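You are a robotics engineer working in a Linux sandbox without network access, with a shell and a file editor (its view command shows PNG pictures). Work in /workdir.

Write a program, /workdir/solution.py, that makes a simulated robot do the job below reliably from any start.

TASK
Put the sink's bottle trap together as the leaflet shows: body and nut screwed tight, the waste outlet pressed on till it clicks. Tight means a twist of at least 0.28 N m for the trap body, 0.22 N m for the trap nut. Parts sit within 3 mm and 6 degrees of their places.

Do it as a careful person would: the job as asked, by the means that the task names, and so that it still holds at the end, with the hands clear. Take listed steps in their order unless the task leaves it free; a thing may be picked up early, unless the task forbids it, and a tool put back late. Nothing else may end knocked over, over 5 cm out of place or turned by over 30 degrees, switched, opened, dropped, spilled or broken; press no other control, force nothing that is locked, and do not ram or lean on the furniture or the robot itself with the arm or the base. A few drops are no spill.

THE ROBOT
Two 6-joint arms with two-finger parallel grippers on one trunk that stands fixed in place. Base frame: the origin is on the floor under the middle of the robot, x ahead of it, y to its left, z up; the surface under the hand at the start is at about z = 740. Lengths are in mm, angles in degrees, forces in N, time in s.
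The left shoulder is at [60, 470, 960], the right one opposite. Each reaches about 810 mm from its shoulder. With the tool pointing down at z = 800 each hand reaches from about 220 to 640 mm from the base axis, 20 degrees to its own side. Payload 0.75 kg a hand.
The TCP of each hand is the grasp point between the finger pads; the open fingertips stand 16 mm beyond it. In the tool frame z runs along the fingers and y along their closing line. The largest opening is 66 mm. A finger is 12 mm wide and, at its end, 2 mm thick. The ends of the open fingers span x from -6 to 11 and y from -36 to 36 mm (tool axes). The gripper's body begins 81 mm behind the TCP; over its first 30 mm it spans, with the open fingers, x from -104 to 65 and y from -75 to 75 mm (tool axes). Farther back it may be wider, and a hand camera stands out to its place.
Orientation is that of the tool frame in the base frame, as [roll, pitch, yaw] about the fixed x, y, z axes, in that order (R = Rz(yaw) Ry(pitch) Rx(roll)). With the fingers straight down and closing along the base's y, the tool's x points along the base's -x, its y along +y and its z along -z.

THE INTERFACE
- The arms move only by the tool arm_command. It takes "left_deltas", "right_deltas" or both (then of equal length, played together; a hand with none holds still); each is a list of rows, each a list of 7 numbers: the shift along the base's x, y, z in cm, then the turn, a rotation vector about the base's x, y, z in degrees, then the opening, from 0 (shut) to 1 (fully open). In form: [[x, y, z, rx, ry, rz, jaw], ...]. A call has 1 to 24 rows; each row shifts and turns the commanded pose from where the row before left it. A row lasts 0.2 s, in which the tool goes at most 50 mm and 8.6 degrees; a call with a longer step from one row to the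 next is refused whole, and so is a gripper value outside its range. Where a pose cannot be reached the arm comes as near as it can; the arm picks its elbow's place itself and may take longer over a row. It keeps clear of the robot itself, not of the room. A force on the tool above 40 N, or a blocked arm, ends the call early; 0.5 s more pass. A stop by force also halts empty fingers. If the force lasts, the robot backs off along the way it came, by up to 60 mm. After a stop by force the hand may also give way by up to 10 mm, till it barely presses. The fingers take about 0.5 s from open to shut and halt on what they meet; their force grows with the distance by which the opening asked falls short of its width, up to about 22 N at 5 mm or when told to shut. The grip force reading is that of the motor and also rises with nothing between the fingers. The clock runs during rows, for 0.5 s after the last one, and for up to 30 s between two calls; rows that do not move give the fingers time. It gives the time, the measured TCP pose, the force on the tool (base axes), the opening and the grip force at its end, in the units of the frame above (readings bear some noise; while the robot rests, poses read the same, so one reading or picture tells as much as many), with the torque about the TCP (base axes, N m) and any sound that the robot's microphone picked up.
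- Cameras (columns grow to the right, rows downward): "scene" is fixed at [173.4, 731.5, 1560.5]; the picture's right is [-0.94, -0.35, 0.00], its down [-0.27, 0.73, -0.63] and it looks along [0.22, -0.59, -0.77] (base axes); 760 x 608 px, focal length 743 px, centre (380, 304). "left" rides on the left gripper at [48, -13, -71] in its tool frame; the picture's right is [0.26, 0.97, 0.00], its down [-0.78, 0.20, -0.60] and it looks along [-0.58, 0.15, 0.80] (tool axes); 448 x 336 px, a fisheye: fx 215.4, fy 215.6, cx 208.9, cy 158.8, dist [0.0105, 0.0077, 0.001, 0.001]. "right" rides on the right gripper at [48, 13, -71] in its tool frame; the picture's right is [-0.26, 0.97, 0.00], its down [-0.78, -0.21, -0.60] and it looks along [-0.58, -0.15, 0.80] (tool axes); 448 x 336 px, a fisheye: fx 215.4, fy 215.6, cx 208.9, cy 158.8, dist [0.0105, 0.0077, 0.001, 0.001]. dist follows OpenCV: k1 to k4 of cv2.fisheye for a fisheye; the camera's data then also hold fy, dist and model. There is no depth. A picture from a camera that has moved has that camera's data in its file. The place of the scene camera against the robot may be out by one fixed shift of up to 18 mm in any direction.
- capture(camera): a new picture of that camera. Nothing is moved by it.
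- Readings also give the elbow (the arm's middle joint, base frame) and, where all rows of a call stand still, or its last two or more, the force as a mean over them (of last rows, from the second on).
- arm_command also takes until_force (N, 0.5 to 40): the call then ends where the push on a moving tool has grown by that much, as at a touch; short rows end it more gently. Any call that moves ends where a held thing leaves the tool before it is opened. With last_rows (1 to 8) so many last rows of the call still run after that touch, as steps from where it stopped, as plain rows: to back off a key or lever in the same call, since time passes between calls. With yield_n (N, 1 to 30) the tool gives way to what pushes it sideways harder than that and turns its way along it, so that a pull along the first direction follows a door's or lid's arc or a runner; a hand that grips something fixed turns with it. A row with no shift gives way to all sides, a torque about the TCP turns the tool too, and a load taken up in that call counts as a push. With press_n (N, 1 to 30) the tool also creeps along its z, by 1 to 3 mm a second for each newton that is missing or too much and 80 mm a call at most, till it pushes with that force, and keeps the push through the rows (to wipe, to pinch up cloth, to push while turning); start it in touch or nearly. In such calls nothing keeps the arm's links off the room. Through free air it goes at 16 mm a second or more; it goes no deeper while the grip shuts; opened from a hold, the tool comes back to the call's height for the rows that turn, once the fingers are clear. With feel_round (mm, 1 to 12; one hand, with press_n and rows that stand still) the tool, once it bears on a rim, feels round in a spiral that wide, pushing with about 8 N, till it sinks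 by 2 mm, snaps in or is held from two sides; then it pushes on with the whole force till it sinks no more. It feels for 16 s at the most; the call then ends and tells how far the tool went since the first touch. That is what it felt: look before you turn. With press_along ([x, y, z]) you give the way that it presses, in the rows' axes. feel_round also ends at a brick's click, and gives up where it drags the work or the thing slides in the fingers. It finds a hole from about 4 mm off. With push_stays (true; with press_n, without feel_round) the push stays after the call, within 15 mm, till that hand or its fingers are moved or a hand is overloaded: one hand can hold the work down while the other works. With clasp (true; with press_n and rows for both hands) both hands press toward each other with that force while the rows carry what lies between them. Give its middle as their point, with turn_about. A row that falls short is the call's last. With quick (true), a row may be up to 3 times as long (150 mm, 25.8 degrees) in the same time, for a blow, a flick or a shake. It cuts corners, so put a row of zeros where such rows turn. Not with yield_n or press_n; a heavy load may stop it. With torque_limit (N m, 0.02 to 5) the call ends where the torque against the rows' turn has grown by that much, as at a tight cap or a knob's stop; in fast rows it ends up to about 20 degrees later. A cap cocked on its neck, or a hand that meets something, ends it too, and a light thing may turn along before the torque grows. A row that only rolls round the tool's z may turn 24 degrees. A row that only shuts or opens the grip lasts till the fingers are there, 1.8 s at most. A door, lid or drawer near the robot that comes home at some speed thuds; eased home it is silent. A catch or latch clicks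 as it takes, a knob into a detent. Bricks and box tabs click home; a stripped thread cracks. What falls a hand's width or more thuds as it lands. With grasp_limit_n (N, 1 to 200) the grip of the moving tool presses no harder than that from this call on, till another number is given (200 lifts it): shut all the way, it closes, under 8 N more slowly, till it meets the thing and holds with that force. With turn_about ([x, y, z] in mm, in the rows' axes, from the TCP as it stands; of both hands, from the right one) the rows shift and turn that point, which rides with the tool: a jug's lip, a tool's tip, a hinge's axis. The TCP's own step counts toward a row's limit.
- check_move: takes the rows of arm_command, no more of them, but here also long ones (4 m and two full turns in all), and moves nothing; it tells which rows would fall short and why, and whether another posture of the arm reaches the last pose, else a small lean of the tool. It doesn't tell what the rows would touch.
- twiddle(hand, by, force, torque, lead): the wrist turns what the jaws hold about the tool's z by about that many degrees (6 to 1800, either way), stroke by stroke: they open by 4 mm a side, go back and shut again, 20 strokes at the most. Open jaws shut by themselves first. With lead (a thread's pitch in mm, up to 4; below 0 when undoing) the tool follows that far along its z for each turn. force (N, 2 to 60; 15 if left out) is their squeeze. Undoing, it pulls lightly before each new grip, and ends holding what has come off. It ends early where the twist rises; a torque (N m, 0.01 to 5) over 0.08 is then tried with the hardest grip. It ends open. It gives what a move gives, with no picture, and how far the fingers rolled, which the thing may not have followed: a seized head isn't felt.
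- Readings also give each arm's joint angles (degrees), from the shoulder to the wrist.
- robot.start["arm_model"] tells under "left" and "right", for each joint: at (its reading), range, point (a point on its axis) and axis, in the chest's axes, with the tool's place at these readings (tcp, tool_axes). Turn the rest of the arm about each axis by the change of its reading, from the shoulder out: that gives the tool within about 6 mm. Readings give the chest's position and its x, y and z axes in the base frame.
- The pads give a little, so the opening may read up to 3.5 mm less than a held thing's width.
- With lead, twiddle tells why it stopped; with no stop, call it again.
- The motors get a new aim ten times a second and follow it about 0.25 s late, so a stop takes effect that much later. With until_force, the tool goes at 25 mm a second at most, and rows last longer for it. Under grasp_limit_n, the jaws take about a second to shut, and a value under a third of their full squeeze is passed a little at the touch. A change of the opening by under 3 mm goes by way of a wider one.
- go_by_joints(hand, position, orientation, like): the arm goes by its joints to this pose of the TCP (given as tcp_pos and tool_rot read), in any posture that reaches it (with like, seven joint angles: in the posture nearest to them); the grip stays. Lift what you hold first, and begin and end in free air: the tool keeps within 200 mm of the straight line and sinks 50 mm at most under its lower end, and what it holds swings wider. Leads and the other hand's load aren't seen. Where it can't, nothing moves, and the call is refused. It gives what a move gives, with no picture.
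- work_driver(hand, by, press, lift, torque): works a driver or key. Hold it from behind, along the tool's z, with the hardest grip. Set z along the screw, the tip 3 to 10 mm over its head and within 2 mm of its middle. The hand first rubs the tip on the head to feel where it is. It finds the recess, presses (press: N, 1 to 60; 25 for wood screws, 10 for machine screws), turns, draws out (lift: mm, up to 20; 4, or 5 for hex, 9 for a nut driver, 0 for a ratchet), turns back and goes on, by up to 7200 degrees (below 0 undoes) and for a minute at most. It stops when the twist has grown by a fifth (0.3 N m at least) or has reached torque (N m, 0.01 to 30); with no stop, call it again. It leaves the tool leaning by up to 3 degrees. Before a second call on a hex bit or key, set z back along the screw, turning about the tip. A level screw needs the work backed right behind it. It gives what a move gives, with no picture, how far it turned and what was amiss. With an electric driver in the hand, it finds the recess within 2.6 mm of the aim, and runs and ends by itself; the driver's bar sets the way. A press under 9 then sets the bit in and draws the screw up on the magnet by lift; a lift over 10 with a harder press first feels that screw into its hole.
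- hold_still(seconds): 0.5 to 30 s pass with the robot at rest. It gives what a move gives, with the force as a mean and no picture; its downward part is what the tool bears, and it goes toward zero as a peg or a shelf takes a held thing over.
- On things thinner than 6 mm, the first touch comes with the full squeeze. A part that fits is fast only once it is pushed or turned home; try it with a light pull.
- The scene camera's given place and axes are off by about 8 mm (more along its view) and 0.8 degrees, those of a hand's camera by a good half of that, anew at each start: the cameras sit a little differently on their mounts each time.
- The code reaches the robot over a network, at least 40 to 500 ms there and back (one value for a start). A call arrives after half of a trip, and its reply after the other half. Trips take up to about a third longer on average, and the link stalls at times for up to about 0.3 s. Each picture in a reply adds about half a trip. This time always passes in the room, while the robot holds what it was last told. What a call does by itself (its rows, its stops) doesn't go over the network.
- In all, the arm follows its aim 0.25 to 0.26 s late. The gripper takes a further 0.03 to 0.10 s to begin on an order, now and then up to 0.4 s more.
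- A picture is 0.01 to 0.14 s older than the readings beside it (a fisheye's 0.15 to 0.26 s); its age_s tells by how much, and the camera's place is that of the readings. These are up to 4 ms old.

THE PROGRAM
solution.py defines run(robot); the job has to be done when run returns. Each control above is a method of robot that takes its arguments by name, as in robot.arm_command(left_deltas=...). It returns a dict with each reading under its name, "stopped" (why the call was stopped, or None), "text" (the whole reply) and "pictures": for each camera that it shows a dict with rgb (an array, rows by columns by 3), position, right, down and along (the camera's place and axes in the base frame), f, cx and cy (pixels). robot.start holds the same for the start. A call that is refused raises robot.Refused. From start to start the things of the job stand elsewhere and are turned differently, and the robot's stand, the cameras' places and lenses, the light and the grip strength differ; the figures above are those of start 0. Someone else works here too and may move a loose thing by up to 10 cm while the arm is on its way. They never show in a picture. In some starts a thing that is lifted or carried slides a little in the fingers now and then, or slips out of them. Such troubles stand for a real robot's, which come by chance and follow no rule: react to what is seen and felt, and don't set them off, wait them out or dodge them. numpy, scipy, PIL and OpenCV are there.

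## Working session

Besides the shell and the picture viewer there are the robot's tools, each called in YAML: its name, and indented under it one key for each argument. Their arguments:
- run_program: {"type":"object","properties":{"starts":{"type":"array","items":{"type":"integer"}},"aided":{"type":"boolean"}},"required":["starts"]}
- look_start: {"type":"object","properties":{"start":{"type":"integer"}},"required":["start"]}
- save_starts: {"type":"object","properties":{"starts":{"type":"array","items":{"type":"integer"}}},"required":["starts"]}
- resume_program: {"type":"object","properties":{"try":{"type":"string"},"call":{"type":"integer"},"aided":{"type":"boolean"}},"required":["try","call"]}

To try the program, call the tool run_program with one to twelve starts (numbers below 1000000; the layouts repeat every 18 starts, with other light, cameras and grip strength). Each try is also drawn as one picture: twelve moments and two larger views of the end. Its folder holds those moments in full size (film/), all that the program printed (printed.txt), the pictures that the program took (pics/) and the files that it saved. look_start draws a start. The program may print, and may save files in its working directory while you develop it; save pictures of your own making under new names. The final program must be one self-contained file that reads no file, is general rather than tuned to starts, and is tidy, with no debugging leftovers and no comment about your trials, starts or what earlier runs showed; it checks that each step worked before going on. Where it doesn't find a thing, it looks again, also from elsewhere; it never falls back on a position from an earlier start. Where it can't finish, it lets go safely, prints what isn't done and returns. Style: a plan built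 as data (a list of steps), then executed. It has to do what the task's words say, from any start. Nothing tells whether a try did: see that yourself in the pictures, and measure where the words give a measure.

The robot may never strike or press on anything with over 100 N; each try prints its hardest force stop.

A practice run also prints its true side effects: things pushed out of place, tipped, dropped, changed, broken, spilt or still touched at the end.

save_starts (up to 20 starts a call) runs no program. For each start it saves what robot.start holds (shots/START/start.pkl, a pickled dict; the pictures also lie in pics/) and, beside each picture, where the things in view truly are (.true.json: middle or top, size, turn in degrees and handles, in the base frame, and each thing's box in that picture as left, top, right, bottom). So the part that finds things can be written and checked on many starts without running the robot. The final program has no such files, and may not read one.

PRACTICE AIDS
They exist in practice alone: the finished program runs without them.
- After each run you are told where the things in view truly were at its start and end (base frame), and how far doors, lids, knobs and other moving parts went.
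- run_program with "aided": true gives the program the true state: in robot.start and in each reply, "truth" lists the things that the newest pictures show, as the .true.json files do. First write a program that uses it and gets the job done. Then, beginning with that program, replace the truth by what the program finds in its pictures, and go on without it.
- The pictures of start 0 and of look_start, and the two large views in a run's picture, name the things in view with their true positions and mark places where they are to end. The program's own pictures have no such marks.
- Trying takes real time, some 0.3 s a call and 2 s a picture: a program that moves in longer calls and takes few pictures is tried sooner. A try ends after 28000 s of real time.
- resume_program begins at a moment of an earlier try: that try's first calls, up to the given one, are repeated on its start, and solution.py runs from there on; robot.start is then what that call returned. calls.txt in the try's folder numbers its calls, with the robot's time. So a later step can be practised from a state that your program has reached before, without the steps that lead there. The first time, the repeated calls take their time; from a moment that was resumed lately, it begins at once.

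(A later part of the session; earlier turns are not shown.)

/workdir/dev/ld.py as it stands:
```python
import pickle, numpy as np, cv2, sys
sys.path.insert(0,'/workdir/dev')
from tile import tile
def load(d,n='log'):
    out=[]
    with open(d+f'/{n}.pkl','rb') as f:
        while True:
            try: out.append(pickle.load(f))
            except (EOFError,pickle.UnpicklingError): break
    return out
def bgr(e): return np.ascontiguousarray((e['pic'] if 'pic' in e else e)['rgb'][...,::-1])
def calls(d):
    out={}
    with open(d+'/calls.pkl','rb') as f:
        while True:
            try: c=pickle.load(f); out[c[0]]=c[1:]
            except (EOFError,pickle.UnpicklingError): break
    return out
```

```bash
cd /workdir && for s in 303 306; do grep -h -- "--- " runs/031_start$s/dbg.txt | tail -3; done; cat dev/lg.sh; sh dev/lg.sh 031_start309 253 296 | head -60; cat src/45_spotting.py
```

```text
[466] --- dropped body from [ 420.7 -145.   744. ] body [ 443. -140.] z736 yaw-110 t13
[496] --- found body body [ 443. -140.] z736 yaw-110 t13 lean 13
[496] --- recovered body body [ 443. -140.] z736 yaw-110 t13
[400] --- dropped body from [481.1   5.1 744. ] body [491.   1.] z739 yaw-128 t10
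[419] --- found body body [491.   1.] z739 yaw-128 t10 lean 10
[419] --- recovered body body [491.   1.] z739 yaw-128 t10
# lg.sh run from to [exclude-regex]
awk -F'[][]' -v a=$2 -v b=$3 '/^\[/{k=$2} k>=a&&k<=b' /workdir/runs/$1/dbg.txt | grep -v "${4:-settle}\|File \|\^\^" | sed 's/  */ /g; s/\[ /[/g; s/ \]/]/g' | cut -c1-${5:-170}
[253] --- dropped nut from [551. -41.8 744.] nut [478. -94.] z744 yaw167 t180
[254] travel right [466.8 -46.6 864.] level 870 spare 35 ends 60 60
[258] travel right [498.2 -87.8 864.] level 860 spare 35 ends 60 60
[261] travel right [534.8 -124.6 864.] level 862 spare 35 ends 60 60
[263] strange [(array([450. , 32.5]), 0.38), (array([605. , 217.5]), 0.29), (array([435., 175.]), 0.26), (array([550. , 132.5]), 0.25)]
[263] travel right [300. -380. 1000.] level 869 spare 35 ends 58 60
[266] travel left [460.1 101.8 860.] level 870 spare 10 ends 60 35
[269] travel left [403.4 84.8 860.] level 853 spare 4 ends 28 58
[272] travel left [380. 30.4 860.] level 870 spare 35 ends 57 60
[274] recognise nut [(49, 180.0), (42, 40.0), (33, 110.0), (33, 100.0), (32, 10.0)] nut [478. -94.] z744 yaw167 t180
[275] travel left [586.7 285.1 860.] level 870 spare 21 ends 60 51
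[278] travel left [541.5 246.9 860.] level 858 spare 30 ends 50 60
[281] travel left [541.6 187.8 860.] level 860 spare 35 ends 60 60
[283] recognise nut [(57, 60.0), (51, 120.0), (50, 60.0), (49, 120.0), (44, 120.0)] nut [478. -94.] z744 yaw167 t180
[283] --- found nut nut [478. -94.] z744 yaw167 t180 lean 61
[283] TROUBLE no hand
[285] travel left [300. 380. 1000.] level 869 spare 35 ends 60 60
[288] TROUBLE no hand
[292] TROUBLE no hand
[296] --- NOT RECOVERED nut nut [478. -94.] z744 yaw167 t180
[296] grasps [2.]
# ---------------------------------------------------------------- finding the parts

TABLE = 740.0
TRAY_FLOOR, TRAY_RIM, STICKS = 4.0, 13.0, 12.0
CELL = 2.5
FLOOR = np.dstack(np.meshgrid(np.arange(150, 800, CELL), np.arange(-550, 650, CELL), TABLE, indexing="ij"))


def usual_lift(name):
    return STICKS if name == "seal" else TRAY_FLOOR / 2


def from_above(view, image, height):
    """A picture laid onto the plane at this height over the table; NaN where it shows nothing."""
    pixels = view.pixels(FLOOR + height * UP)
    return np.where(view.shows(pixels), sample(image.astype(np.float32), pixels), np.float32("nan"))


def ring_scores(view, name):
    """For each cell of the floor, how much the picture looks as if the part's ring stood there (0 to 1)."""
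    inner, outer, height, stuff = PARTS[name].ring
    if stuff == STEEL:
        tests = [(-300 * np.abs(view.warmth), inner, outer + 4, np.positive),
                 (view.image[..., 1], outer - 1.5, outer + 1.5, np.abs)]
    else:
        image = 400 * view.redness if stuff == RED else view.image @ COLOUR_STEPS[AIR, stuff]
        tests = [(image, (inner + outer) / 2, beside, np.positive) for beside in (inner - 2, outer + 2)]
    steps = []
    for image, *radii, sense in tests:
        plan = from_above(view, image, usual_lift(name) + height)
        for angle in np.radians(np.arange(0, 360, 22.5)):
            on, off = (cv2.warpAffine(plan, np.c_[np.eye(2), np.array([np.cos(angle), np.sin(angle)]) * r / CELL],
                                      plan.shape[::-1], borderValue=np.nan) for r in radii)
            steps.append(np.fmax(sense(on - off) / (np.abs(on - off) + 20), -0.1))
    return np.maximum(np.mean(steps, 0), 0)


def amid_table(view):
    """The cells of the floor round which this picture shows a fair share of table or tray."""
    warmth = from_above(view, view.warmth, 0)
    ground, shown = (cv2.blur(np.float32(cells), (41, 41))
                     for cells in ((warmth > WOOD) | (warmth < BLUE), np.isfinite(warmth)))
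    return ground > 0.3 * shown + 0.02


def best_cells(score, count):
    peaks = np.flatnonzero((score == cv2.dilate(score, np.ones((15, 15)))) & (score > 0))
    return FLOOR.reshape(-1, 3)[peaks[np.argsort(-score.flat[peaks])[:count]]]


def has_colour(view, name, thing):
    """Whether the picture is red at the thing if, and only if, that part is."""
    red = np.percentile(sample(view.redness, view.pixels(thing.skin()[None])), 80) > REDNESS
    return red == (PARTS[name].ring[3] == RED)


def sighting(view, name, foot):
    """How well the picture bears out the part standing near a place, and where its ring's middle then is."""
    thing, height = Thing(solids_of(name)[:1], shift(*foot + usual_lift(name) * UP)), PARTS[name].ring[2]
    shifts = grid((4.5, 1.5), (4.5, 1.5), (0, 1))
    thing.pose = shift(*shifts[search(view, thing, shifts).argmax()]) @ thing.pose
    fit([view], [thing], [(thing, thing.pose @ shift(z=height), [2, 2, 1, 6, 6, 4])], reaches=(2.5, 1.5))
    share, count = agreement(view, thing)
    return share * min(1.0, count / 20) * has_colour(view, name, thing), on_axis(thing.pose, height)


def plain_sightings(views):
    """(view, name, the ring's middle in the camera's frame) for parts that single pictures show plainly."""
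    seen = []
    for name in ("cup", "seal", "body", "pipe", "washer", "nut"):
        found = [(view, *sighting(view, name, foot)) for view in views
                 for foot in best_cells(ring_scores(view, name) * amid_table(view), 2)]
        found = [(view, share, point) for view, share, point in found if share > 0.62]
        groups = [[f for f in found if norm(f[2] - point) < 40] for _, _, point in found]
        best = max(groups, key=lambda group: sum(share - 0.55 for _, share, _ in group), default=[])
        seen += [(view, name, apply(inv(view.pose), point)) for view, _, point in best]
    return seen


def candidates(views, name, allowed):
    """(how sure, foot) of the places where all these pictures together may show the part standing."""
    found = []
    for foot in best_cells(allowed * sum(ring_scores(view, name) ** 2 for view in views), 5):
        ring = foot + (usual_lift(name) + PARTS[name].ring[2]) * UP + grid((15, 15), (15, 15), (0, 1))[None]
        near = sorted((v for v in views if v.shows(v.pixels(ring)).mean() > 0.7),
                      key=lambda v: norm(v.pose[:3, 3] - foot))[:5]
        seen = sorted((sighting(view, name, foot) for view in near), key=lambda s: -s[0])[:max(2, len(near) - 1)]
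        if seen:
            shares, points = zip(*seen)
            found.append(((sum(shares) + 0.15) / (len(seen) + 0.4), np.r_[np.median(points, 0)[:2], TABLE]))
    return found


def find_spout(views, thing, others=(), step=4):
    """Turns the thing about its axis till its spout is where the pictures show it."""
    spout = Thing([pair for pair in thing.solids if pair[0] is SHAPES["body"][1]], thing.pose)
    rest = Thing([pair for pair in thing.solids if pair[0] is not SHAPES["body"][1]], thing.pose)

    def score(pose):
        spout.pose = pose
        seen = [agreement(view, spout, [rest, *others]) for view in views]
        return sum((share - 0.25) * np.sqrt(count) for share, count in seen)

    thing.pose = max((thing.pose @ turn(z=angle) for angle in range(0, 360, step)), key=score)


def attitudes(name):
    """Turns of a part, about 15 degrees apart, that cover the ways in which it can stand, lean or lie."""
    for lean in range(0, 181 if PARTS[name].waists else 16, 15):
        for heading in np.linspace(0, 360, int(24 * np.sin(np.radians(lean))) + 1, endpoint=False):
            yield turn(z=heading) @ turn(y=lean)


def recognise(views, name, floor, others):
    """(how sure, pose) for the way of standing or lying near this point in which close pictures show the part."""
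    thing, core, guesses, found = Thing(solids_of(name), None), Thing(solids_of(name)[:1], None), [], []
    shifts = np.vstack([grid((42, 3), (42, 3), (0, 1)) + lift * UP for lift in (2, 9)])
    for core.pose in attitudes(name):
        core.lay(floor)
        score = sum(search(view, core, shifts, others, 2.5, 60) for view in views)
        guesses.append((score.max(), shift(*shifts[score.argmax()]) @ core.pose))
    for _, core.pose in [guesses[0], guesses[-1], *sorted(guesses[1:-1], key=lambda guess: -guess[0])[:10]]:
        pivot, copies = shift(*on_axis(core.pose, SHAPES[name][0].middle)), [copy(view) for view in views]
        fit(views, [core], [(core, pivot, [6, 6, 6, 4, 4, 4])], others, (5, 4, 3))
        thing.pose = core.pose
        if name == "body":
            find_spout(views, thing, others, 12)
        fit(copies, [thing], [(thing, pivot, [4, 4, 4, 3, 3, 3])]
            + [(view, view.pose, [0.2, 0.2, 0.2, 0.5, 0.5, 0.5]) for view in copies], others)
        seen = [(*agreement(view, thing, others), has_colour(view, name, thing)) for view in copies]
        off_ground = max(abs(thing.skin()[:, 2].min() - TABLE - STICKS / 2) - 9, 0)
        share = np.prod(seen, 1).sum() / (np.sum(seen, 0)[1] + 15)
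        found.append((share + 0.03 * (lean_of(thing.pose) < 5) - 0.03 * off_ground, thing.pose))
    #D say('  recognise', name, sorted({(int(100 * s), round(lean_of(p), -1)) for s, p in found})[:-6:-1], tr(name)); thing.pose = best_of(found); [pic('rec', v, [thing], k) for k, v in enumerate(views[::-1])]
    return max(found, key=lambda guess: guess[0])


def calibrate(arms, views, seen):
    """Finds the joint offsets with which all pictures agree on where the parts stand.

    seen lists (view, name, the ring's middle in the camera's frame).
    """
    names = sorted({name for _, name, _ in seen})
    first = np.array([[*np.median([apply(v.pose, p)[:2] for v, n, p in seen if n == name], 0),
                       TABLE + usual_lift(name) + PARTS[name].ring[2]] for name in names])

    def residuals(x):
        for arm, offset in zip(arms, x[:12].reshape(2, 6)):
            arm.offset = offset
        drift = []
        for view in views:
            tool = view.arm.forward(view.joints + view.arm.offset)
            view.pose = tool @ view.arm.mount
            drift.append((tool - view.arm.forward(view.joints))[:3, 3] / 12)
        places = dict(zip(names, first + x[12:].reshape(-1, 3)))
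        errors = [(apply(inv(view.pose), places[name]) - point, point) for view, name, point in seen]
        errors = np.concatenate([(e - 0.85 * (e @ unit(p)) * unit(p)) * 200 / norm(p) for e, p in errors] + drift)
        return errors, np.ones(len(errors))

    spread = np.r_[np.tile([1.5, 1.5, 2, 4, 3, 4], 2), np.tile([50, 50, 2], len(names))]
    x = np.zeros(len(spread))
    for scale in (20, 8, 4, 2):
        x, _ = solve(residuals, x, spread, scale)
    residuals(x)
```

```bash
cd /workdir && cat src/55_bench.py; grep -h "recognise" runs/031_start*/dbg.txt | awk '{print $3, $4}' | tr -d '[(,' | sort | awk '{a[$1]=a[$1]" "$2} END{for(k in a) print k, a[k]}'; ls runs/031_start309 | head -5; ls runs/031_start309/pics | sed -n '1,3p'; grep -n "capture" runs/031_start309/calls.txt | sed -n '/^25[0-9]\|^26[0-9]/p' | cut -c1-150
```

```text
# ---------------------------------------------------------------- what stands on the table

TRAYS = ((250, 190), (250, 170))
LEAFLET_HEIGHT, LEAFLET_SLOPE = 270.0, 2.8
ROBOT_FRONT = np.array(list(product((60, 115, 168), range(-560, 561, 20), (790, 815, 838))))
SEARCH_ORDER = ("seal", "nut", "cup", "pipe", "body", "washer", "outlet", "sieve")


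def disc(size):
    return cv2.getStructuringElement(cv2.MORPH_ELLIPSE, (int(size / CELL) | 1,) * 2)


def cell_of(point):
    cell = np.round((point[:2] - FLOOR[0, 0, :2]) / CELL).astype(int)
    return tuple(np.clip(cell, 0, np.subtract(FLOOR.shape[:2], 1)))


def ground_shares(views):
    """For each cell of the floor, the shares of the pictures that show it as wood and as tray."""
    warmth = np.array([from_above(view, view.warmth, TRAY_RIM / 2) for view in views])
    shown = np.maximum(np.isfinite(warmth).sum(0), 1)
    return (warmth > WOOD).sum(0) / shown, (warmth < BLUE).sum(0) / shown


def find_tray(blue):
    """The corners (column, row) of the tray-sized rectangle that is most blue inside and least so outside."""
    found = []
    for size, angle in product(TRAYS, range(0, 180, 2)):
        pattern = np.zeros((151, 151), np.float32)
        for border, value in ((24, -1), (0, 1), (-24, 0.1)):
            box = cv2.boxPoints(((75, 75), tuple(np.add(size, border) / CELL), angle))
            cv2.fillConvexPoly(pattern, np.int32(np.round(box)), value)
        _, score, _, middle = cv2.minMaxLoc(cv2.filter2D(np.float32(blue), -1, pattern, borderType=cv2.BORDER_CONSTANT))
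        found.append((score / pattern.clip(0).sum(), (middle, tuple(np.divide(size, CELL)), angle)))
    return cv2.boxPoints(max(found)[1])


class Stack(Thing):
    """The cup with the parts that are on it so far."""

    def __init__(self, pose, site):
        super().__init__([], pose)
        self.site, self.seats, self.fastened = site, {}, {"cup"}
        self.astray = self.in_the_way = False
        self.seat("cup", 0.0)

    def seat(self, name, height):
        """Enters a part at this height; None takes it out."""
        self.seats = {part: z for part, z in {**self.seats, name: height}.items() if z is not None}
        self.solids = [pair for part, z in self.seats.items() for pair in solids_of(part, shift(z=z))]

    def part(self, name):
        return Thing(solids_of(name), self.pose @ shift(z=self.seats[name]))

    @property
    def top(self):
        return max(z + SHAPES[part][0].height for part, z in self.seats.items())


class Bench:
    """The table with its trays, the leaflet, the loose parts and the stack."""

    def __init__(self, views):
        self.parts, self.lost, self.stack = {}, {}, None
        wood, blue = ground_shares(views)
        self.tray = np.zeros(wood.shape, np.uint8)
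        self.tray_headings, rims = [], []
        for _ in TRAYS:
            box = find_tray((blue - wood) * (self.tray == 0))
            cv2.fillConvexPoly(self.tray, np.int32(np.round(box)), len(self.tray_headings) + 1)
            corners = np.c_[box[:, ::-1] * CELL, np.full(4, TRAY_RIM)] + FLOOR[0, 0]
            sides = np.roll(corners, -1, 0) - corners
            self.tray_headings.append(bearing(min(sides, key=norm)))
            rims += [np.linspace(corner, corner + side, 30) for corner, side in zip(corners, sides)]
        bare = cv2.morphologyEx(np.uint8((wood > 0.25) | (self.tray > 0)), cv2.MORPH_OPEN, disc(15))
        self.table = cv2.morphologyEx(np.pad(bare, 50), cv2.MORPH_CLOSE, np.ones((41, 41)))[50:-50, 50:-50]
        behind = (self.table == 0) & (FLOOR[..., 0] > 450)
        height = cv2.dilate(np.cumsum(behind, 0) * CELL * LEAFLET_SLOPE, np.ones((1, 15)))[::2, ::8]
        leaflet = (FLOOR[::2, ::8] + height[..., None] * UP)[(height > 0) & (height < LEAFLET_HEIGHT)]
        self.fixtures = np.vstack([ROBOT_FRONT, leaflet, *rims])

    def floor_at(self, point):
        return np.r_[point[:2], TABLE + TRAY_FLOOR * (self.tray[cell_of(point)] > 0)]

    def level_spots(self, radius):
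        """Points of the table and of the trays' floors that are level this far round."""
        level = (cv2.erode(np.uint8(self.tray > 0), disc(2 * radius + 12))
                 | cv2.erode(self.table & (self.tray == 0), disc(2 * radius)))
        return np.array([self.floor_at(point) for point in FLOOR[::4, ::4][level[::4, ::4] > 0]])

    def inland(self, points):
        """How far these points are from the table's edge."""
        distance = cv2.distanceTransform(self.table, cv2.DIST_L2, 5) * CELL
        return np.array([distance[cell_of(point)] for point in points])

    def things(self, but=None):
        return [thing for thing in (*self.parts.values(), self.stack) if thing not in (None, but)]

    def obstacles(self, but=None):
        return np.vstack([self.fixtures] + [thing.skin() for thing in self.things(but)])

    def skyline(self, but=None):
        """The height that clears the loose parts wherever someone may have put them."""
        return max([TABLE + TRAY_RIM] + [thing.skin()[:, 2].max() for thing in self.parts.values() if thing is not but])

    def lose(self, name, near):
        """Notes that a part's place is no longer known."""
        self.parts.pop(name, None)
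        self.lost[name] = self.floor_at(near)

    def free_spots(self, name):
        """Level points where this part can stand well away from the others."""
        spots = self.level_spots(SHAPES[name][0].radius + 8)
        for thing in self.things(self.parts[name]):
            spots = spots[norm(spots[:, None, :2] - thing.skin()[::3, :2], axis=2).min(1) > 75]
        return spots

    def vacant(self):
        """The cells of the table on which no known thing stands."""
        gaps = [norm(FLOOR[..., :2] - thing.pose[:2, 3], axis=2) for thing in self.things()]
        return self.table * (np.min(gaps, 0, initial=np.inf) > 35)

    def standing_places(self, views, name):
        """(how sure, foot) of the places where the pictures may show the part standing, the surest first."""
        solid = 1.0 if name in ("seal", "washer") else 1.15 - cv2.blur(sum(ground_shares(views)), (13, 13))
        return sorted(candidates(views, name, self.vacant() * solid), key=lambda candidate: -candidate[0])

    def strange_places(self, views):
        """The places where all pictures show something that is neither table nor tray nor a known thing."""
        views = [copy(view) for view in views]
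        top = FLOOR[cv2.erode(self.table, disc(20)) > 0]
        for view in views:
            ground = np.zeros_like(view.clear)
            for pixel in view.pixels(top[unit(top - view.pose[:3, 3])[:, 2] < -0.4][::3]):
                cv2.circle(ground, np.int32(pixel), 4, 1, -1)
            view.clear = view.clear & ground
            for thing in self.things():
                view.hide(thing.skin()[::5])
        warmth = np.array([from_above(view, view.warmth, 20) for view in views])
        strange = ((warmth < WOOD) & (warmth > BLUE)).sum(0) / (np.isfinite(warmth).sum(0) + 0.5)
        here, about = (cv2.GaussianBlur(self.vacant() * strange ** 2, (0, 0), size / CELL) for size in (12, 50))
        score = here - about
        #D say('  strange', [(p[:2], round(score[cell_of(p)], 2)) for p in best_cells(score, 4)]); cv2.imwrite('strange%d.png' % S['calls'], np.uint8(np.dstack([score, strange, self.table * 0.3])[::-1, ::-1] * 255))
        return list(best_cells(score - 0.15, 3))

    def find_standing(self, views):
        """Enters the parts that the pictures plainly show standing."""
        for name in SEARCH_ORDER:
            for sure, foot in self.standing_places(views, name)[:1]:
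                #D say('  find', name, '%.2f' % sure, foot, err(name, foot))
                if sure > 0.64:
                    foot = foot + STICKS * UP if name == "seal" else self.floor_at(foot)
                    self.parts[name] = Thing(solids_of(name), shift(*foot))
        if "body" in self.parts:
            body = self.parts["body"]
            find_spout(sorted(views, key=lambda view: norm(on_axis(view.pose, 200) - body.pose[:3, 3]))[:6], body)
sieve  62 65 66 70 70 71 73
pipe  27 29 33 41 67 76 80 81 81 82 82 84 85 85 88 88 89
washer  3 76 81 89
nut  49 57 84 88 88 89
body  19 19 19 20 21 22 22 23 24 24 25 25 26 27 28 29 29 29 29 30 32 35 35 35 35 36 39 40 56 65 72 75 76 78 78 78 78 79 79 80 80 80 80 81 81 81 81 81 82 82 82 82 82 83 83 83 84 85 85 85 85 86 86 86 87 87 87 88
cup  25 26 31 35 36 41 71 71 72 75 77 77 77 78 78 79 80 81 81 81 81 82 82 82 82 83 83 86 87 89
seal  85 90 90 93 97
outlet  26 44 74 77 78 79 80 81 82
calls.pkl
calls.txt
dbg.txt
film
film.png
000_left.json
000_left.png
000_right.json
257:257 507.2 s capture
260:260 510.4 s capture
263:263 513.6 s capture
268:268 525.9 s capture
```

```bash
cd /workdir && ls runs/031_start309 | grep -i "strange\|v02[5-8]" | head -20; ls runs/031_start309/pics | grep png | wc -l; cat dev/tile.py; cat dev/cp.py; cat dev/rect.py; cat dev/recset.py
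```

```text
strange162.png
strange198.png
strange263.png
strange317.png
strange349.png
strange428.png
strange491.png
strange526.png
strange557.png
strange595.png
strange73.png
v0272.jpg
v0273.jpg
v0274.jpg
v0281.jpg
v0282.jpg
v0283.jpg
146
import cv2, numpy as np, sys
def tile(ims, cols, scale=1.0, labels=None):
    ims=[cv2.resize(i,None,fx=scale,fy=scale,interpolation=cv2.INTER_AREA if scale<1 else cv2.INTER_CUBIC) for i in ims]
    h=max(i.shape[0] for i in ims); w=max(i.shape[1] for i in ims)
    rows=(len(ims)+cols-1)//cols
    out=np.zeros((rows*h,cols*w,3),np.uint8)
    for k,i in enumerate(ims):
        if i.ndim==2: i=cv2.cvtColor(i,cv2.COLOR_GRAY2BGR)
        out[(k//cols)*h:(k//cols)*h+i.shape[0],(k%cols)*w:(k%cols)*w+i.shape[1]]=i
        if labels: 
            cv2.putText(out,str(labels[k]),((k%cols)*w+3,(k//cols)*h+14),0,0.5,(0,0,0),3)
            cv2.putText(out,str(labels[k]),((k%cols)*w+3,(k//cols)*h+14),0,0.5,(0,255,255),1)
    return out
if __name__=='__main__':
    out,cols,scale=sys.argv[1],int(sys.argv[2]),float(sys.argv[3])
    fs=sys.argv[4:]
    cv2.imwrite(out,tile([cv2.imread(f) for f in fs],cols,scale,[f.replace('/pics','').replace('.png','')[-30:] for f in fs]))
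from hooks import *
import json,glob
def tool(f):
    j=json.load(open(f)); P=np.eye(4); P[:3,:3]=np.array([j['right'],j['down'],j['along']]).T; P[:3,3]=j['position']; return P
st=pickle.load(open('/workdir/runs/024_start137/start.pkl','rb'))
M={}
for s in ('left','right'):
    T=shift(*st[s+'_tcp_pos']); T[:3,:3]=Rotation.from_euler('xyz',st[s+'_tool_rot'],degrees=True).as_matrix(); M[s]=inv(T)@View(st['pictures'][s]).pose
for n in sys.argv[2:]:
    for f in glob.glob(f'/workdir/runs/{sys.argv[1]}/pics/{int(n):03d}_*.json'):
        T=tool(f)@inv(M[f.split('_')[-1][:-5]]); print(f[-14:],'tips',apply(T,TIPS),'z axis',np.degrees(T[:2,2]),'heading %.0f'%wrap(bearing(T[:,1])-90))
"""python3 rect.py PATTERN.. -> recognise offline"""
from hooks import *
import glob
from multiprocessing import Pool
LIVE['quiet']=1
def one(f):
    c=pickle.load(open(f,'rb')); V=[view_of(e) for e in c['E']]; n=c['name']; t=c['truth']; t0=time.process_time()
    s,P=sol.recognise(V,n,c['floor'],[Thing(solids_of(k),p) for k,p in c['others'].items()])
    mid=apply(P,(14.5*(n=='body'),0,SHAPES[n][0].middle)); e=mid-t['centre']; dl=lean_of(P)-t['tilt']
    good=norm(e)<9 and abs(dl)<7
    return f[21:-4],c['old'],s,good,t['tilt'],dl,e,time.process_time()-t0
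if __name__=='__main__':
    F=sorted({f for p in sys.argv[1:] for f in glob.glob(f'/workdir/dev/rec/*{p}*')}); R=Pool(2).map(one,F,1); pickle.dump(R,open('/tmp/rect.pkl','wb'))
    for r in R:
        if len(R)<45 or ('pos' in r[0] and (not r[3] or r[2]<.62)) or ('neg' in r[0] and not r[3] and r[2]>.46): print(r[0],r[1],'-> %.2f'%r[2],'ok ' if r[3] else 'BAD','t%d %+.0f'%r[4:6],r[6].round())
    print('pos good',sum(r[3] and r[2]>.55 for r in R if 'pos' in r[0]),'of',sum('pos' in r[0] for r in R),'false',sum(not r[3] and r[2]>.55 for r in R),'time %.1f'%np.mean([r[7] for r in R]),'lean err %.1f'%np.sqrt(np.mean([r[5]**2 for r in R if r[3]])))
"""python3 recset.py RUN -> /workdir/dev/rec/RUN_start_call.pkl cases"""
from hooks import *
from ld import load
import glob,re
os.makedirs('/workdir/dev/rec',exist_ok=True)
for d in sorted(glob.glob(f'/workdir/runs/{sys.argv[1]}_start*')):
    L=load(d); st=sorted(int(f.split('_d')[-1][:-4]) for f in glob.glob(d+'/state_d*.pkl')); last=0
    for l in open(d+'/dbg.txt'):
        m=re.match(r'\[(\d+)\]\s+recognise (\w+) \[\((\d+)',l)
        if not m: continue
        c,n=int(m[1]),m[2]; E=[e for e in L if last<e['call']<=c][-3:]; last=c
        if not [s for s in st if s<=c]: continue
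        B=pickle.load(open(d+'/state_d%d.pkl'%max(s for s in st if s<=c),'rb'))[0].bench
        P=[apply(e['tool'],(-70,0,e['tool'][2,3]-740)) for e in E]; p=np.median(P,0); E=[e for e,q in zip(E,P) if norm(q-p)<60] or E[-1:]
        t=E[-1]['truth'][n]; others={k:v.pose for k,v in B.parts.items() if k!=n}
        pickle.dump(dict(E=E,name=n,floor=B.floor_at(p),others=others,truth=t,old=int(m[3])),open(f'/workdir/dev/rec/{sys.argv[1]}_{d[-3:]}_{c:03d}_{n}_{"pos" if norm(p[:2]-t["centre"][:2])<40 else "neg"}.pkl','wb'))
```

```bash
cd /workdir && n=$(grep "capture" runs/031_start309/calls.txt | awk '$1<=257' | wc -l); echo $n; ls runs/031_start309/pics | grep png | sed -n "$((n+1)),$((n+8))p"; rm -f view/*; python3 dev/tile.py view/s.png 3 1.0 $(ls runs/031_start309/pics/*.png | sed -n "$((n+3)),$((n+5))p") runs/031_start309/strange263.png runs/031_start309/v0282.jpg runs/031_start309/v0273.jpg
```

```text
57
275_right.png
279_right.png
295_right.png
298_right.png
301_right.png
307_left.png
310_left.png
313_left.png
```

View /workdir/view/s.png

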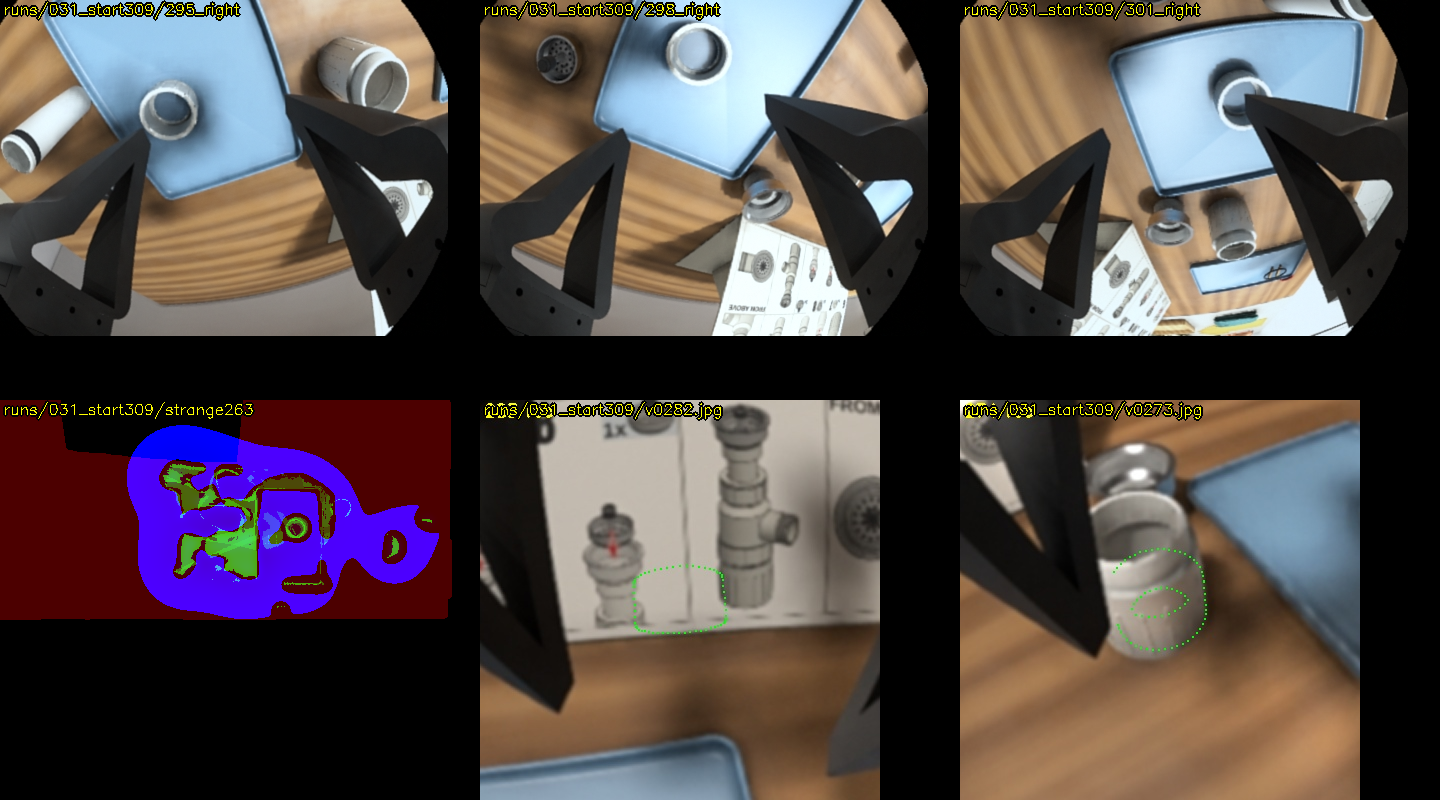

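```bash
cd /workdir && cat src/40_vision.py src/50_rig.py; cat dev/hooks.py | head -120; cat dev/main.py
```

```text
# ---------------------------------------------------------------- pictures

# Straight edges of a finger: two ends (y from the pad), the way out of the finger, sample count.
FINGER_EDGES = [
    ((-1.24, 0.03, 15.19), (-23.43, 6.12, -46.85), (-1, 0, 0), 30),
    ((-1.10, -0.03, 15.50), (5.73, 0.04, 15.89), (0, -1, 0.3), 8),
    ((8.50, 1.95, 16.38), (14.31, 14.09, -12.23), (1, 0, 0), 24),
    ((5.87, 2.79, -16.94), (9.98, 6.45, -42.21), (-1, 0, 0), 12),
    ((10.42, 6.47, -43.59), (19.18, 7.41, -52.94), (0, 0, -1), 8),
    ((-0.92, 7.21, -56.17), (15.72, 7.78, -56.00), (0, 0, 1), 8),
    ((-18.25, 7.62, -59.65), (-18.25, 7.62, -65.49), (-1, 0, 0), 4),
]
# Corners of the convex pieces of a finger.
FINGER_PIECES = [
    [(-1.2, 0, 15.6), (7.5, 0, 16), (8.5, 2, 16.4), (-1.2, 2, 15.6),
     (-26.5, 7, -56), (-20, 25, -56), (21, 26, -44), (19, 6.5, -44)],
    [(x, y, z) for x, z in ((19, -42), (26.5, -49), (27, -57), (19, -62)) for y in (7, 25)],
    [(x, y, z) for x in (-18.3, 21) for y in (7.6, 25) for z in (-50, -68)],
]
WOOD, BLUE, REDNESS = 0.11, -0.07, 0.07
Edges = namedtuple("Edges", "points pixels normals steps weights")


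def on_finger(points, width, sign):
    return (np.asarray(points, float) + (0, width / 2, 0)) * (1, sign, 1)


def sample(image, pixels, mode=cv2.INTER_LINEAR):
    pixels = pixels.astype(np.float32)
    return cv2.remap(image, pixels[..., 0], pixels[..., 1], mode, borderMode=cv2.BORDER_CONSTANT)


class View:
    """A hand camera's picture with the camera's pose."""

    def __init__(self, picture):
        self.focal = np.array([picture["f"], picture["fy"]])
        self.centre = np.array([picture["cx"], picture["cy"]])
        self.lens = np.r_[np.asarray(picture["dist"])[::-1], 1.0]
        axes = np.array([picture["right"], picture["down"], picture["along"]]).T
        self.pose = shift(*picture["position"]) @ turn(*turn_of(axes))
        self.arm = self.joints = self.warmth = self.redness = None
        self.around = []
        smooth = cv2.GaussianBlur(picture["rgb"].astype(np.float32), (0, 0), 0.6)
        self.image = np.dstack([smooth, smooth.min(2)])
        rows, columns = smooth.shape[:2]
        v, u = np.mgrid[:rows, :columns]
        inside = (u > 1) & (v > 1) & (u < columns - 2) & (v < rows - 2)
        self.clear = np.uint8(inside & (np.hypot(u - self.centre[0], v - self.centre[1]) < 1.12 * self.focal[0]))

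    def project(self, points):
        """Pixels of points given in the camera's frame."""
        off = np.maximum(np.hypot(points[..., 0], points[..., 1]), 1e-9)
        angle = np.arctan2(off, points[..., 2])
        return self.centre + self.focal * points[..., :2] * (angle * np.polyval(self.lens, angle ** 2) / off)[..., None]

    def pixels(self, points):
        return self.project(apply(inv(self.pose), points))

    def shows(self, pixels):
        return sample(self.clear, pixels, cv2.INTER_NEAREST) > 0

    def hide(self, corners, margin=2):
        """Marks what a convex body covers as unusable."""
        share = np.linspace(0, 1, 7)[:, None, None, None]
        points = apply(inv(self.pose), (corners[:, None] * share + corners[None] * (1 - share)).reshape(-1, 3))
        points = points[unit(points)[:, 2] > 0.2]
        if len(points) > 2:
            hull = cv2.convexHull(np.round(self.project(points)).astype(np.int32))
            cv2.fillConvexPoly(self.clear, hull, 0)
            cv2.polylines(self.clear, [hull], True, 0, 2 * margin)

    def judge_colours(self, grey):
        """Brightens shadows, and measures warmth and redness with the pixels marked in grey taken as neutral."""
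        rgb = self.image[..., :3] + 1
        light, share = (cv2.GaussianBlur(a * self.clear, (0, 0), 35) for a in (rgb.mean(2), np.float32(1)))
        self.image *= np.clip(110 * (share + 0.01) / (light + 1.1), 1, 2.5)[..., None]
        rgb = rgb / np.median(rgb[grey] / rgb[grey].mean(1, keepdims=True), 0)
        self.warmth, self.redness = (rgb @ np.float32(mix) / (rgb.sum(2) + 30) for mix in ((1, 0, -1), (1, -2, 1)))

    def normals(self, points, tangents, outward):
        """Pixels of edge points (camera's frame) and the picture's directions across the edge."""
        pixels = self.project(points)
        along = unit(self.project(points + 0.1 * tangents) - pixels)
        across = np.stack([-along[:, 1], along[:, 0]], 1)
        return pixels, across * np.sign((across * (self.project(points + 0.1 * outward) - pixels)).sum(1))[:, None]

    def edges(self, thing, others=(), gap=2.5):
        """The edges of a thing that this view should show, about gap pixels apart."""
        to_camera = inv(self.pose)
        own = thing.placed(to_camera)
        lines = []
        for solid, pose in own:
            spacing = gap * norm(on_axis(pose, solid.middle)) / self.focal[0]
            points, tangents, weights = solid.lines(inv(pose)[:3, 3], spacing)
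            lines.append(np.c_[apply(pose, points), tangents @ pose[:3, :3].T, weights])
        lines = np.vstack(lines)
        lines = lines[self.shows(self.project(lines[None, :, :3]))[0]]
        points, tangents, weights = lines[:, :3], lines[:, 3:6], lines[:, 6]
        side, distance = unit(np.cross(points, tangents)), norm(points, axis=1)
        beside = [points + side * s for s in (-0.03, 0.03, -0.005 * distance[:, None], 0.005 * distance[:, None])]
        scene = own + [pair for other in (*others, *self.around) if other is not thing
                       for pair in other.placed(to_camera)]
        depth, stuff = (a.reshape(4, -1) for a in first_hit(scene, unit(np.vstack(beside))))
        weights = np.where(stuff[0] != stuff[1], 1.0, 0.5 * weights)
        keep = ((depth[:2].max(0) > distance - 0.7) & (stuff[:2] == stuff[2:]).all(0) & stuff[:2].any(0)
                & (weights > FAINT))
        pixels, normals = self.normals(points[keep], tangents[keep], side[keep])
        steps = COLOUR_STEPS[stuff[0], stuff[1]]
        against_room = unit(points) @ self.pose[2, :3] > -0.65
        steps[against_room & (stuff[:2].max(0) == WHITE)] = 0
        return Edges(apply(inv(thing.pose) @ self.pose, points[keep]), pixels, normals, steps[keep], weights[keep])

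    def contrast(self, pixels, normals, steps, span, mode=cv2.INTER_LINEAR):
        """The colour step across edges: signed where its kind is known, else its size."""
        step = sample(self.image, pixels + span * normals, mode) - sample(self.image, pixels - span * normals, mode)
        size = np.sqrt((step[..., :3] ** 2).mean(-1))
        return np.where(steps.any(-1), (step * steps).sum(-1), 0.8 * size) * self.shows(pixels)

    def match(self, edges, reach):
        """For each edge point, how far along its normal the picture's edge lies, and how sure that is."""
        offsets = np.arange(-2.2 * reach - 0.8, 2.2 * reach + 0.81, 0.4)
        normals = edges.normals[:, None]
        spots = edges.pixels[:, None] + normals * offsets[:, None]
        step = np.maximum(self.contrast(spots, normals, edges.steps[:, None], 0.8, cv2.INTER_CUBIC), 0)
        inner, usable = step[:, 1:-1], self.shows(spots)
        peak = (inner >= step[:, :-2]) & (inner > step[:, 2:]) & usable[:, :-2] & usable[:, 2:]
        sure = peak * inner / (inner + 12)
        best = (sure * np.exp(-0.5 * (offsets[1:-1] / reach) ** 2)).argmax(1)
        row = np.arange(len(best))
        a, b, c = step[row, best], step[row, best + 1], step[row, best + 2]
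        between = np.clip(0.5 * (a - c) / np.minimum(a - 2 * b + c, -1e-6), -0.5, 0.5)
        return offsets[best + 1] + 0.4 * between, sure[row, best]


def grid(*spans):
    """All points of a box; each span is (half size, spacing)."""
    axes = [np.arange(-(half // step), half // step + 1) * float(step) for half, step in spans]
    return np.stack(np.meshgrid(*axes, indexing="ij"), -1).reshape(-1, len(spans))


def find_mount(view, tool, width):
    """The camera's pose in the tool frame, from the outline of the open fingers; and how well it fits."""
    lines = np.vstack([np.c_[on_finger(np.linspace(a, b, count), width, sign),
                             np.tile(np.r_[np.subtract(b, a), out] * (1, sign, 1, 1, sign, 1), (count, 1))]
                       for sign in (1, -1) for a, b, out, count in FINGER_EDGES])
    points, tangents, outward = lines[:, :3], unit(lines[:, 3:6]), lines[:, 6:]
    given = inv(tool) @ view.pose

    def mount(x):
        return nudged(given, x, given[:3, 3])

    def edges(x):
        axes = mount(x)[:3, :3]
        pixels, normals = view.normals(apply(inv(mount(x)), points), tangents @ axes, outward @ axes)
        return Edges(points, pixels, normals, np.tile(COLOUR_STEPS[BLACK, AIR], (len(points), 1)), None)

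    first = edges(np.zeros(6))
    shifts = grid((14, 1), (14, 1), (14, 2))
    spots = view.project(apply(inv(given), points[None, ::2] - shifts[:, None]))
    score = np.clip(view.contrast(spots, first.normals[::2], first.steps[::2], 3.0), -15, 40).sum(1)
    x = np.r_[0, 0, 0, shifts[score.argmax()]]
    for reach in (3, 2, 1.5, 1):
        now = edges(x)
        offset, sure = view.match(now, reach)
        seen = now.pixels + now.normals * offset[:, None]
        x, _ = solve(lambda x: (((view.project(apply(inv(mount(x)), points)) - seen) * now.normals).sum(1),
                                4 * sure ** 2), x, np.repeat([0.4, 5.0], 3), 0.3 * reach)
    return mount(x), np.mean((np.abs(offset) < 0.8) & (sure > 0.3))


class Thing:
    """A part, or several that sit together, as one rigid shape with a pose."""

    def __init__(self, solids, pose):
        self.solids = solids
        self.pose = pose

    def placed(self, frame):
        return [(solid, frame @ self.pose @ place) for solid, place in self.solids]

    def skin(self):
        return np.vstack([apply(pose, solid.skin) for solid, pose in self.placed(np.eye(4))])

    def lay(self, floor):
        """Lays it, turned as it is, on the floor with its middle over this point."""
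        middle = on_axis(self.pose, self.solids[0][0].middle)
        self.pose = shift(*floor - np.r_[middle[:2], self.skin()[:, 2].min()]) @ self.pose


def solids_of(name, place=np.eye(4)):
    return [(solid, place @ solid.place) for solid in SHAPES[name]]


def search(view, thing, shifts, others=(), span=1.5, count=120):
    """How well up to count points of the thing's edges meet the picture's for each of these shifts (0 to 1)."""
    edges = view.edges(thing, others, 3.0)
    if len(edges.points) < 12:
        return np.zeros(len(shifts))
    points, _, normals, steps, weights = (a[::len(a) // count + 1] for a in edges)
    spots = view.pixels(apply(thing.pose, points)[None] + shifts[:, None])
    step = view.contrast(spots, normals, steps, span)
    return np.maximum(step / (np.abs(step) + 20), -0.2) @ weights / weights.sum()


def agreement(view, thing, others=()):
    """The share of the thing's expected edges that the picture bears out, and their number."""
    edges = view.edges(thing, others)
    if len(edges.points) < 12:
        return 0.0, 0.0
    offset, sure = view.match(edges, 2.0)
    found = np.exp(-0.5 * offset ** 2) * np.clip(sure / 0.45, 0, 1) ** 2
    return np.average(found, weights=edges.weights), edges.weights.sum()


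def fit(views, things, free, others=(), reaches=(3, 2, 1.4, 1)):
    """Adjusts poses till the things' edges lie on those in the pictures.

    free lists (thing or view, frame, spread): the turn and shift, in that frame, that each may be off by.
    Returns the covariance of these changes.
    """
    first = [inv(frame) @ item.pose for item, frame, _ in free]
    spread = np.concatenate([s for _, _, s in free]).astype(float)
    x, info = np.zeros(len(spread)), np.diag(spread ** -2.0)

    def place(x):
        for (item, frame, _), pose, change in zip(free, first, x.reshape(-1, 6)):
            item.pose = frame @ shift(*change[3:]) @ turn(*change[:3]) @ pose

    def residuals(x):
        place(x)
        return np.concatenate([((view.project(apply(inv(view.pose) @ thing.pose, edges.points)) - seen)
                                * edges.normals).sum(1) for view, thing, edges, seen in matches]), weights

    for reach in reaches:
        matches, weights = [], np.zeros(0)
        for view in views:
            for thing in things:
                edges = view.edges(thing, [*things, *others])
                if len(edges.points):
                    offset, sure = view.match(edges, reach)
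                    matches.append((view, thing, edges, edges.pixels + edges.normals * offset[:, None]))
                    weights = np.r_[weights, edges.weights * sure ** 2]
        if matches:
            x, info = solve(residuals, x, spread, 0.5 * reach)
            place(x)
    return inv(info)


def locate(view, thing, height, reach, depth, others=()):
    """Moves the thing to where the picture bears it out best, by up to reach sideways and depth in height.

    It may lean a little about the point at this height. Gives the share of its edges that are borne out.
    """
    first, shifts, options = thing.pose, grid((reach, 1), (reach, 1), (0, 1)), []
    for rise in grid((depth, 2))[:, 0]:
        thing.pose = shift(z=rise) @ first
        thing.pose = shift(*shifts[search(view, thing, shifts, others).argmax()]) @ thing.pose
        pivot = shift(*on_axis(thing.pose, height))
        fit([view], [thing], [(thing, pivot, [0.8, 0.8, 6, 5, 5, 0.3])], others, (2, 1.4, 1))
        share = agreement(view, thing, others)[0]
        options.append((share - 0.07 * (rise / max(depth, 6)) ** 2, (share, thing.pose)))
    share, thing.pose = best_of(options)
    return share
# ---------------------------------------------------------------- the robot

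# Boxes round the gripper in the tool frame: rail, fisheye camera, its stalk, camera housing, its bracket, wrist.
HAND_BOXES = [((-18, -75, -111), (20, 75, -70)), ((40, -26, -95), (68, 26, -63)), ((20, -20, -111), (50, 20, -81)),
              ((-110, -23, -145), (-55, 23, -92)), ((-55, -20, -140), (-18, 20, -105)),
              ((-32, -35, -230), (32, 35, -111))]
FINGER_BOXES = [((-6, 0, 2), (11, 8, 16)), ((-12, 1, -14), (15, 15, 2)), ((-19, 3, -34), (19, 22, -14)),
                ((-27, 5, -70), (27, 26, -34))]


def corners_of(box, count=2):
    return np.array(np.meshgrid(*np.linspace(*box, count).T)).reshape(3, -1).T


HAND_POINTS = np.vstack([corners_of(box, 3) for box in HAND_BOXES])


def clearance(tool, opening, obstacles, load=None):
    """The gap that the hand, with a load (points in the tool frame), leaves to these points and to the table."""
    boxes = [on_finger(box, opening, sign) for box in FINGER_BOXES for sign in (1, -1)] + HAND_BOXES
    if load is not None:
        boxes.append((load.min(0), load.max(0)))
    low, high = np.sort(boxes, 1).transpose(1, 0, 2)
    near = apply(inv(tool), obstacles[norm(obstacles - on_axis(tool, -70), axis=1) < 210])[:, None]
    gaps = norm(np.maximum(0, np.maximum(low - near, near - high)), axis=2)
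    return min(gaps.min(initial=60), apply(tool, HAND_POINTS)[:, 2].min() - TABLE - TRAY_FLOOR)


class Rig:
    """The robot with its two arms and their cameras."""

    def __init__(self, robot):
        self.robot = robot
        self.arms = [Arm(self, "left"), Arm(self, "right")]
        self.clicked = False
        for arm in self.arms:
            arm.mount, _ = find_mount(View(robot.start["pictures"][arm.side]), arm.reading, arm.width)

    def other(self, arm):
        return self.arms[arm is self.arms[0]]

    def command(self, arm, rows):
        try:
            reply = self.robot.arm_command(**{arm.side + "_deltas": rows})
        except self.robot.Refused as refusal:
            raise Failed(f"the {arm.side} arm refused a move: {refusal}")
        for each in self.arms:
            each.read(reply)
        self.clicked |= any(sound in str(reply.get("heard")) for sound in ("click", "snap"))
        return reply

    def look(self, arm):
        view = View(self.robot.capture(camera=arm.side)["pictures"][arm.side])
        view.arm, view.joints, view.pose = arm, arm.joints, arm.pose @ arm.mount
        whole = view.clear.copy()
        for hand in self.arms:
            for piece in FINGER_PIECES:
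                for sign in (1, -1):
                    view.hide(apply(hand.pose, on_finger(piece, hand.width, sign)), 2 if hand is arm else 5)
        view.judge_colours(whole > view.clear)
        for box in HAND_BOXES:
            view.hide(apply(self.other(arm).pose, corners_of(box)), 5)
        #D keep(self, view)
        return view
import os; os.environ['OPENBLAS_NUM_THREADS']='1'
import sys, pickle, time; sys.path[:0]=['/workdir/build','/workdir/dev']
import sol; from sol import *
cv2.setNumThreads(1); np.set_printoptions(suppress=True,linewidth=200,precision=1,legacy="1.25")
S=dict(calls=0,truth={},pics=0,t=0,n=0); LIVE=dict(on=False,pic=None)
def say(*a):
    if not LIVE['on']: return LIVE.get('quiet') or print(*a)
    with open('dbg.txt','a') as f: print(f"[{S['calls']}]",*a,file=f)
SKIP=('left_','right_','chest','left joints','right joints','text','truth','pictures','time_s','taken','stops so far','stopped in')
class Spy:
    def __init__(s,r):
        s._r=r; s.start=r.start; s.Refused=r.Refused; s._note(r.start); LIVE['on']=True
    def _note(s,r):
        for t in r.get('truth',[]):
            k=t['name'].split()[-1]+('' if 'tray' not in t['name'] else 'L' if min(t['size'][:2])>180 else 'R'); S['truth'][k]=dict(t,call=S['calls'])
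    def __getattr__(s,n):
        if n.startswith('__'): raise AttributeError(n)
        def f(**kw):
            r=getattr(s._r,n)(**kw); S['calls']+=1; s._note(r); S['t']=r.get('time_s',S['t'])
            x={k:v for k,v in r.items() if not k.startswith(SKIP) and v}
            if n=='check_move':
                if 'every row is in reach' not in r['text']: say('  CHECK',r['text'][:200].replace('\n',' '))
            elif x: say('  REPLY',n,x)
            if n=='capture': LIVE['pic']=r['pictures'][kw['camera']]
            with open('calls.pkl','ab') as fh: pickle.dump((S['calls'],n,kw,{k:v for k,v in r.items() if k!='pictures'}),fh)
            return r
        return f
def keep(rig,v):
    if not LIVE['on']: return
    with open('log.pkl','ab') as f: pickle.dump(dict(pic=LIVE['pic'],pose=v.pose,clear=np.packbits(v.clear),cam=v.arm.side,call=S['calls'],truth=dict(S['truth']),joints=[a.joints for a in rig.arms],width=[a.width for a in rig.arms],tool=v.arm.pose,grip=v.arm.grip,load=v.arm.load),f)
def save(job,name):
    r=job.rig.robot; job.rig.robot=None; pickle.dump((job,dict(S)),open(f'state_{name}.pkl','wb')); job.rig.robot=r
def draw(view,things,others=(),scale=3,size=None,center=None):
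    im=cv2.resize(np.ascontiguousarray(np.clip(view.image[...,2::-1],0,255).astype(np.uint8)),None,fx=scale,fy=scale,interpolation=cv2.INTER_CUBIC); al=[]
    for th,c in zip(things,[(0,255,0),(255,0,255),(0,255,255),(255,255,0)]*4):
        uv=view.edges(th,[*things,*others],3).pixels; al.append(uv)
        for u in np.round((uv+.5)*scale-1).astype(int): im[max(u[1],0):u[1]+2,max(u[0],0):u[0]+2]=c
    if size:
        al=np.vstack(al+[np.zeros((0,2))]); c=view.pixels(center) if center is not None else (al.min(0)+al.max(0))/2 if len(al) else view.centre
        im=cv2.getRectSubPix(im,(size,size),tuple(np.round(c*scale)+.5))
    return np.ascontiguousarray(im[::-1,::-1])
def pic(tag,view,things,k=0):
    if LIVE['on']:
        im=draw(view,things,scale=2,size=400); cv2.putText(im,f"{S['calls']} {tag}",(4,16),0,.55,(0,255,255),2); cv2.imwrite(f"v{S['calls']-k:04d}.jpg",im)
def tr(*ns):
    return ' | '.join(f"{n} {np.array(t['centre'][:2])} z{t['foot_top_z'][0]:.0f} yaw{t['yaw']:.0f} t{t['tilt']}"+'(old)'*(t.get('call',0)<S['calls']) for n in ns if (t:=S['truth'].get(n)))
def true_pose(n,truth=None):
    t=(truth or S['truth'])[n]; return shift(*t['centre'][:2],t['foot_top_z'][0])@turn(z=t['yaw'])@shift(-14.5*(n=='body'))
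def err(n,p):
    if n not in S['truth'] or p is None: return ''
    T=true_pose(n); return f"err {p-T[:3,3]}" if p.ndim==1 else f"err {p[:3,3]-T[:3,3]} tilt {swing(UP,p[:3,2])[:2]}"+(f" yaw {wrap(bearing(p[:,0])-bearing(T[:,0])):.0f}" if n=='body' else '')
def view_of(e):
    v=View(e['pic']); v.pose=e['pose'].copy(); w=v.clear; c=e['clear']; v.clear=c.copy() if c.ndim==2 else np.unpackbits(c).reshape(w.shape); v.judge_colours(w>v.clear); return v
def moves(a,q0,aims,a0):
    with open('moves.pkl','ab') as f: pickle.dump(dict(call=S['calls'],side=a.side,by=sys._getframe(2).f_code.co_name,a0=a0,q0=q0,aims=np.array(aims),q=a.joints,sag=a.sag.copy(),F=a.force,load=a.load is not None),f)
def rel(job,arm):
    n=next((n for n,t in job.bench.parts.items() if t is arm.load),None)
    return true_pose(n)[:3,3]-true_pose('cup')[:3,3] if n in S['truth'] and 'cup' in S['truth'] else ''
for _k in 'rel moves say keep save pic tr err S true_pose'.split(): setattr(sol,_k,globals()[_k])
from hooks import *
import traceback
sol.print=lambda *a:None
def main(robot,state=None,last=99,first=None,prep=None):
    robot=Spy(robot)
    if state:
        job,s=pickle.load(open(f'/workdir/runs/{state[0]}/state_{state[1]}.pkl','rb')); S.update(s); job.rig.robot=robot; first=S['step'] if first is None else first
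        if job.bench:
            if job.bench.stack: job.bench.stack.seat('cup',0.0)
            for n,t in job.bench.parts.items(): t.solids=solids_of(n)
    else: job=Fitter(robot); pickle.dump(robot.start,open('start.pkl','wb'))
    try:
        if prep: prep(job)
        if state and str(state[1])[0]=='c': sol.clear_hands(job)
        for k,step in list(enumerate(PLAN))[first:last]:
            S['step']=k; say(f'=== {k} {step.title} t={S["t"]:.0f} cpu={time.process_time():.0f}'); save(job,k)
            if not sol.carry_out(job,step): say('GAVE UP'); print('gave up at',k); return
        sol.clear_hands(job)
    except Exception: say('CRASH',traceback.format_exc()[-700:]); print('crashed'); return
    say(f'=== END t={S["t"]:.0f} cpu={time.process_time():.0f}')
```

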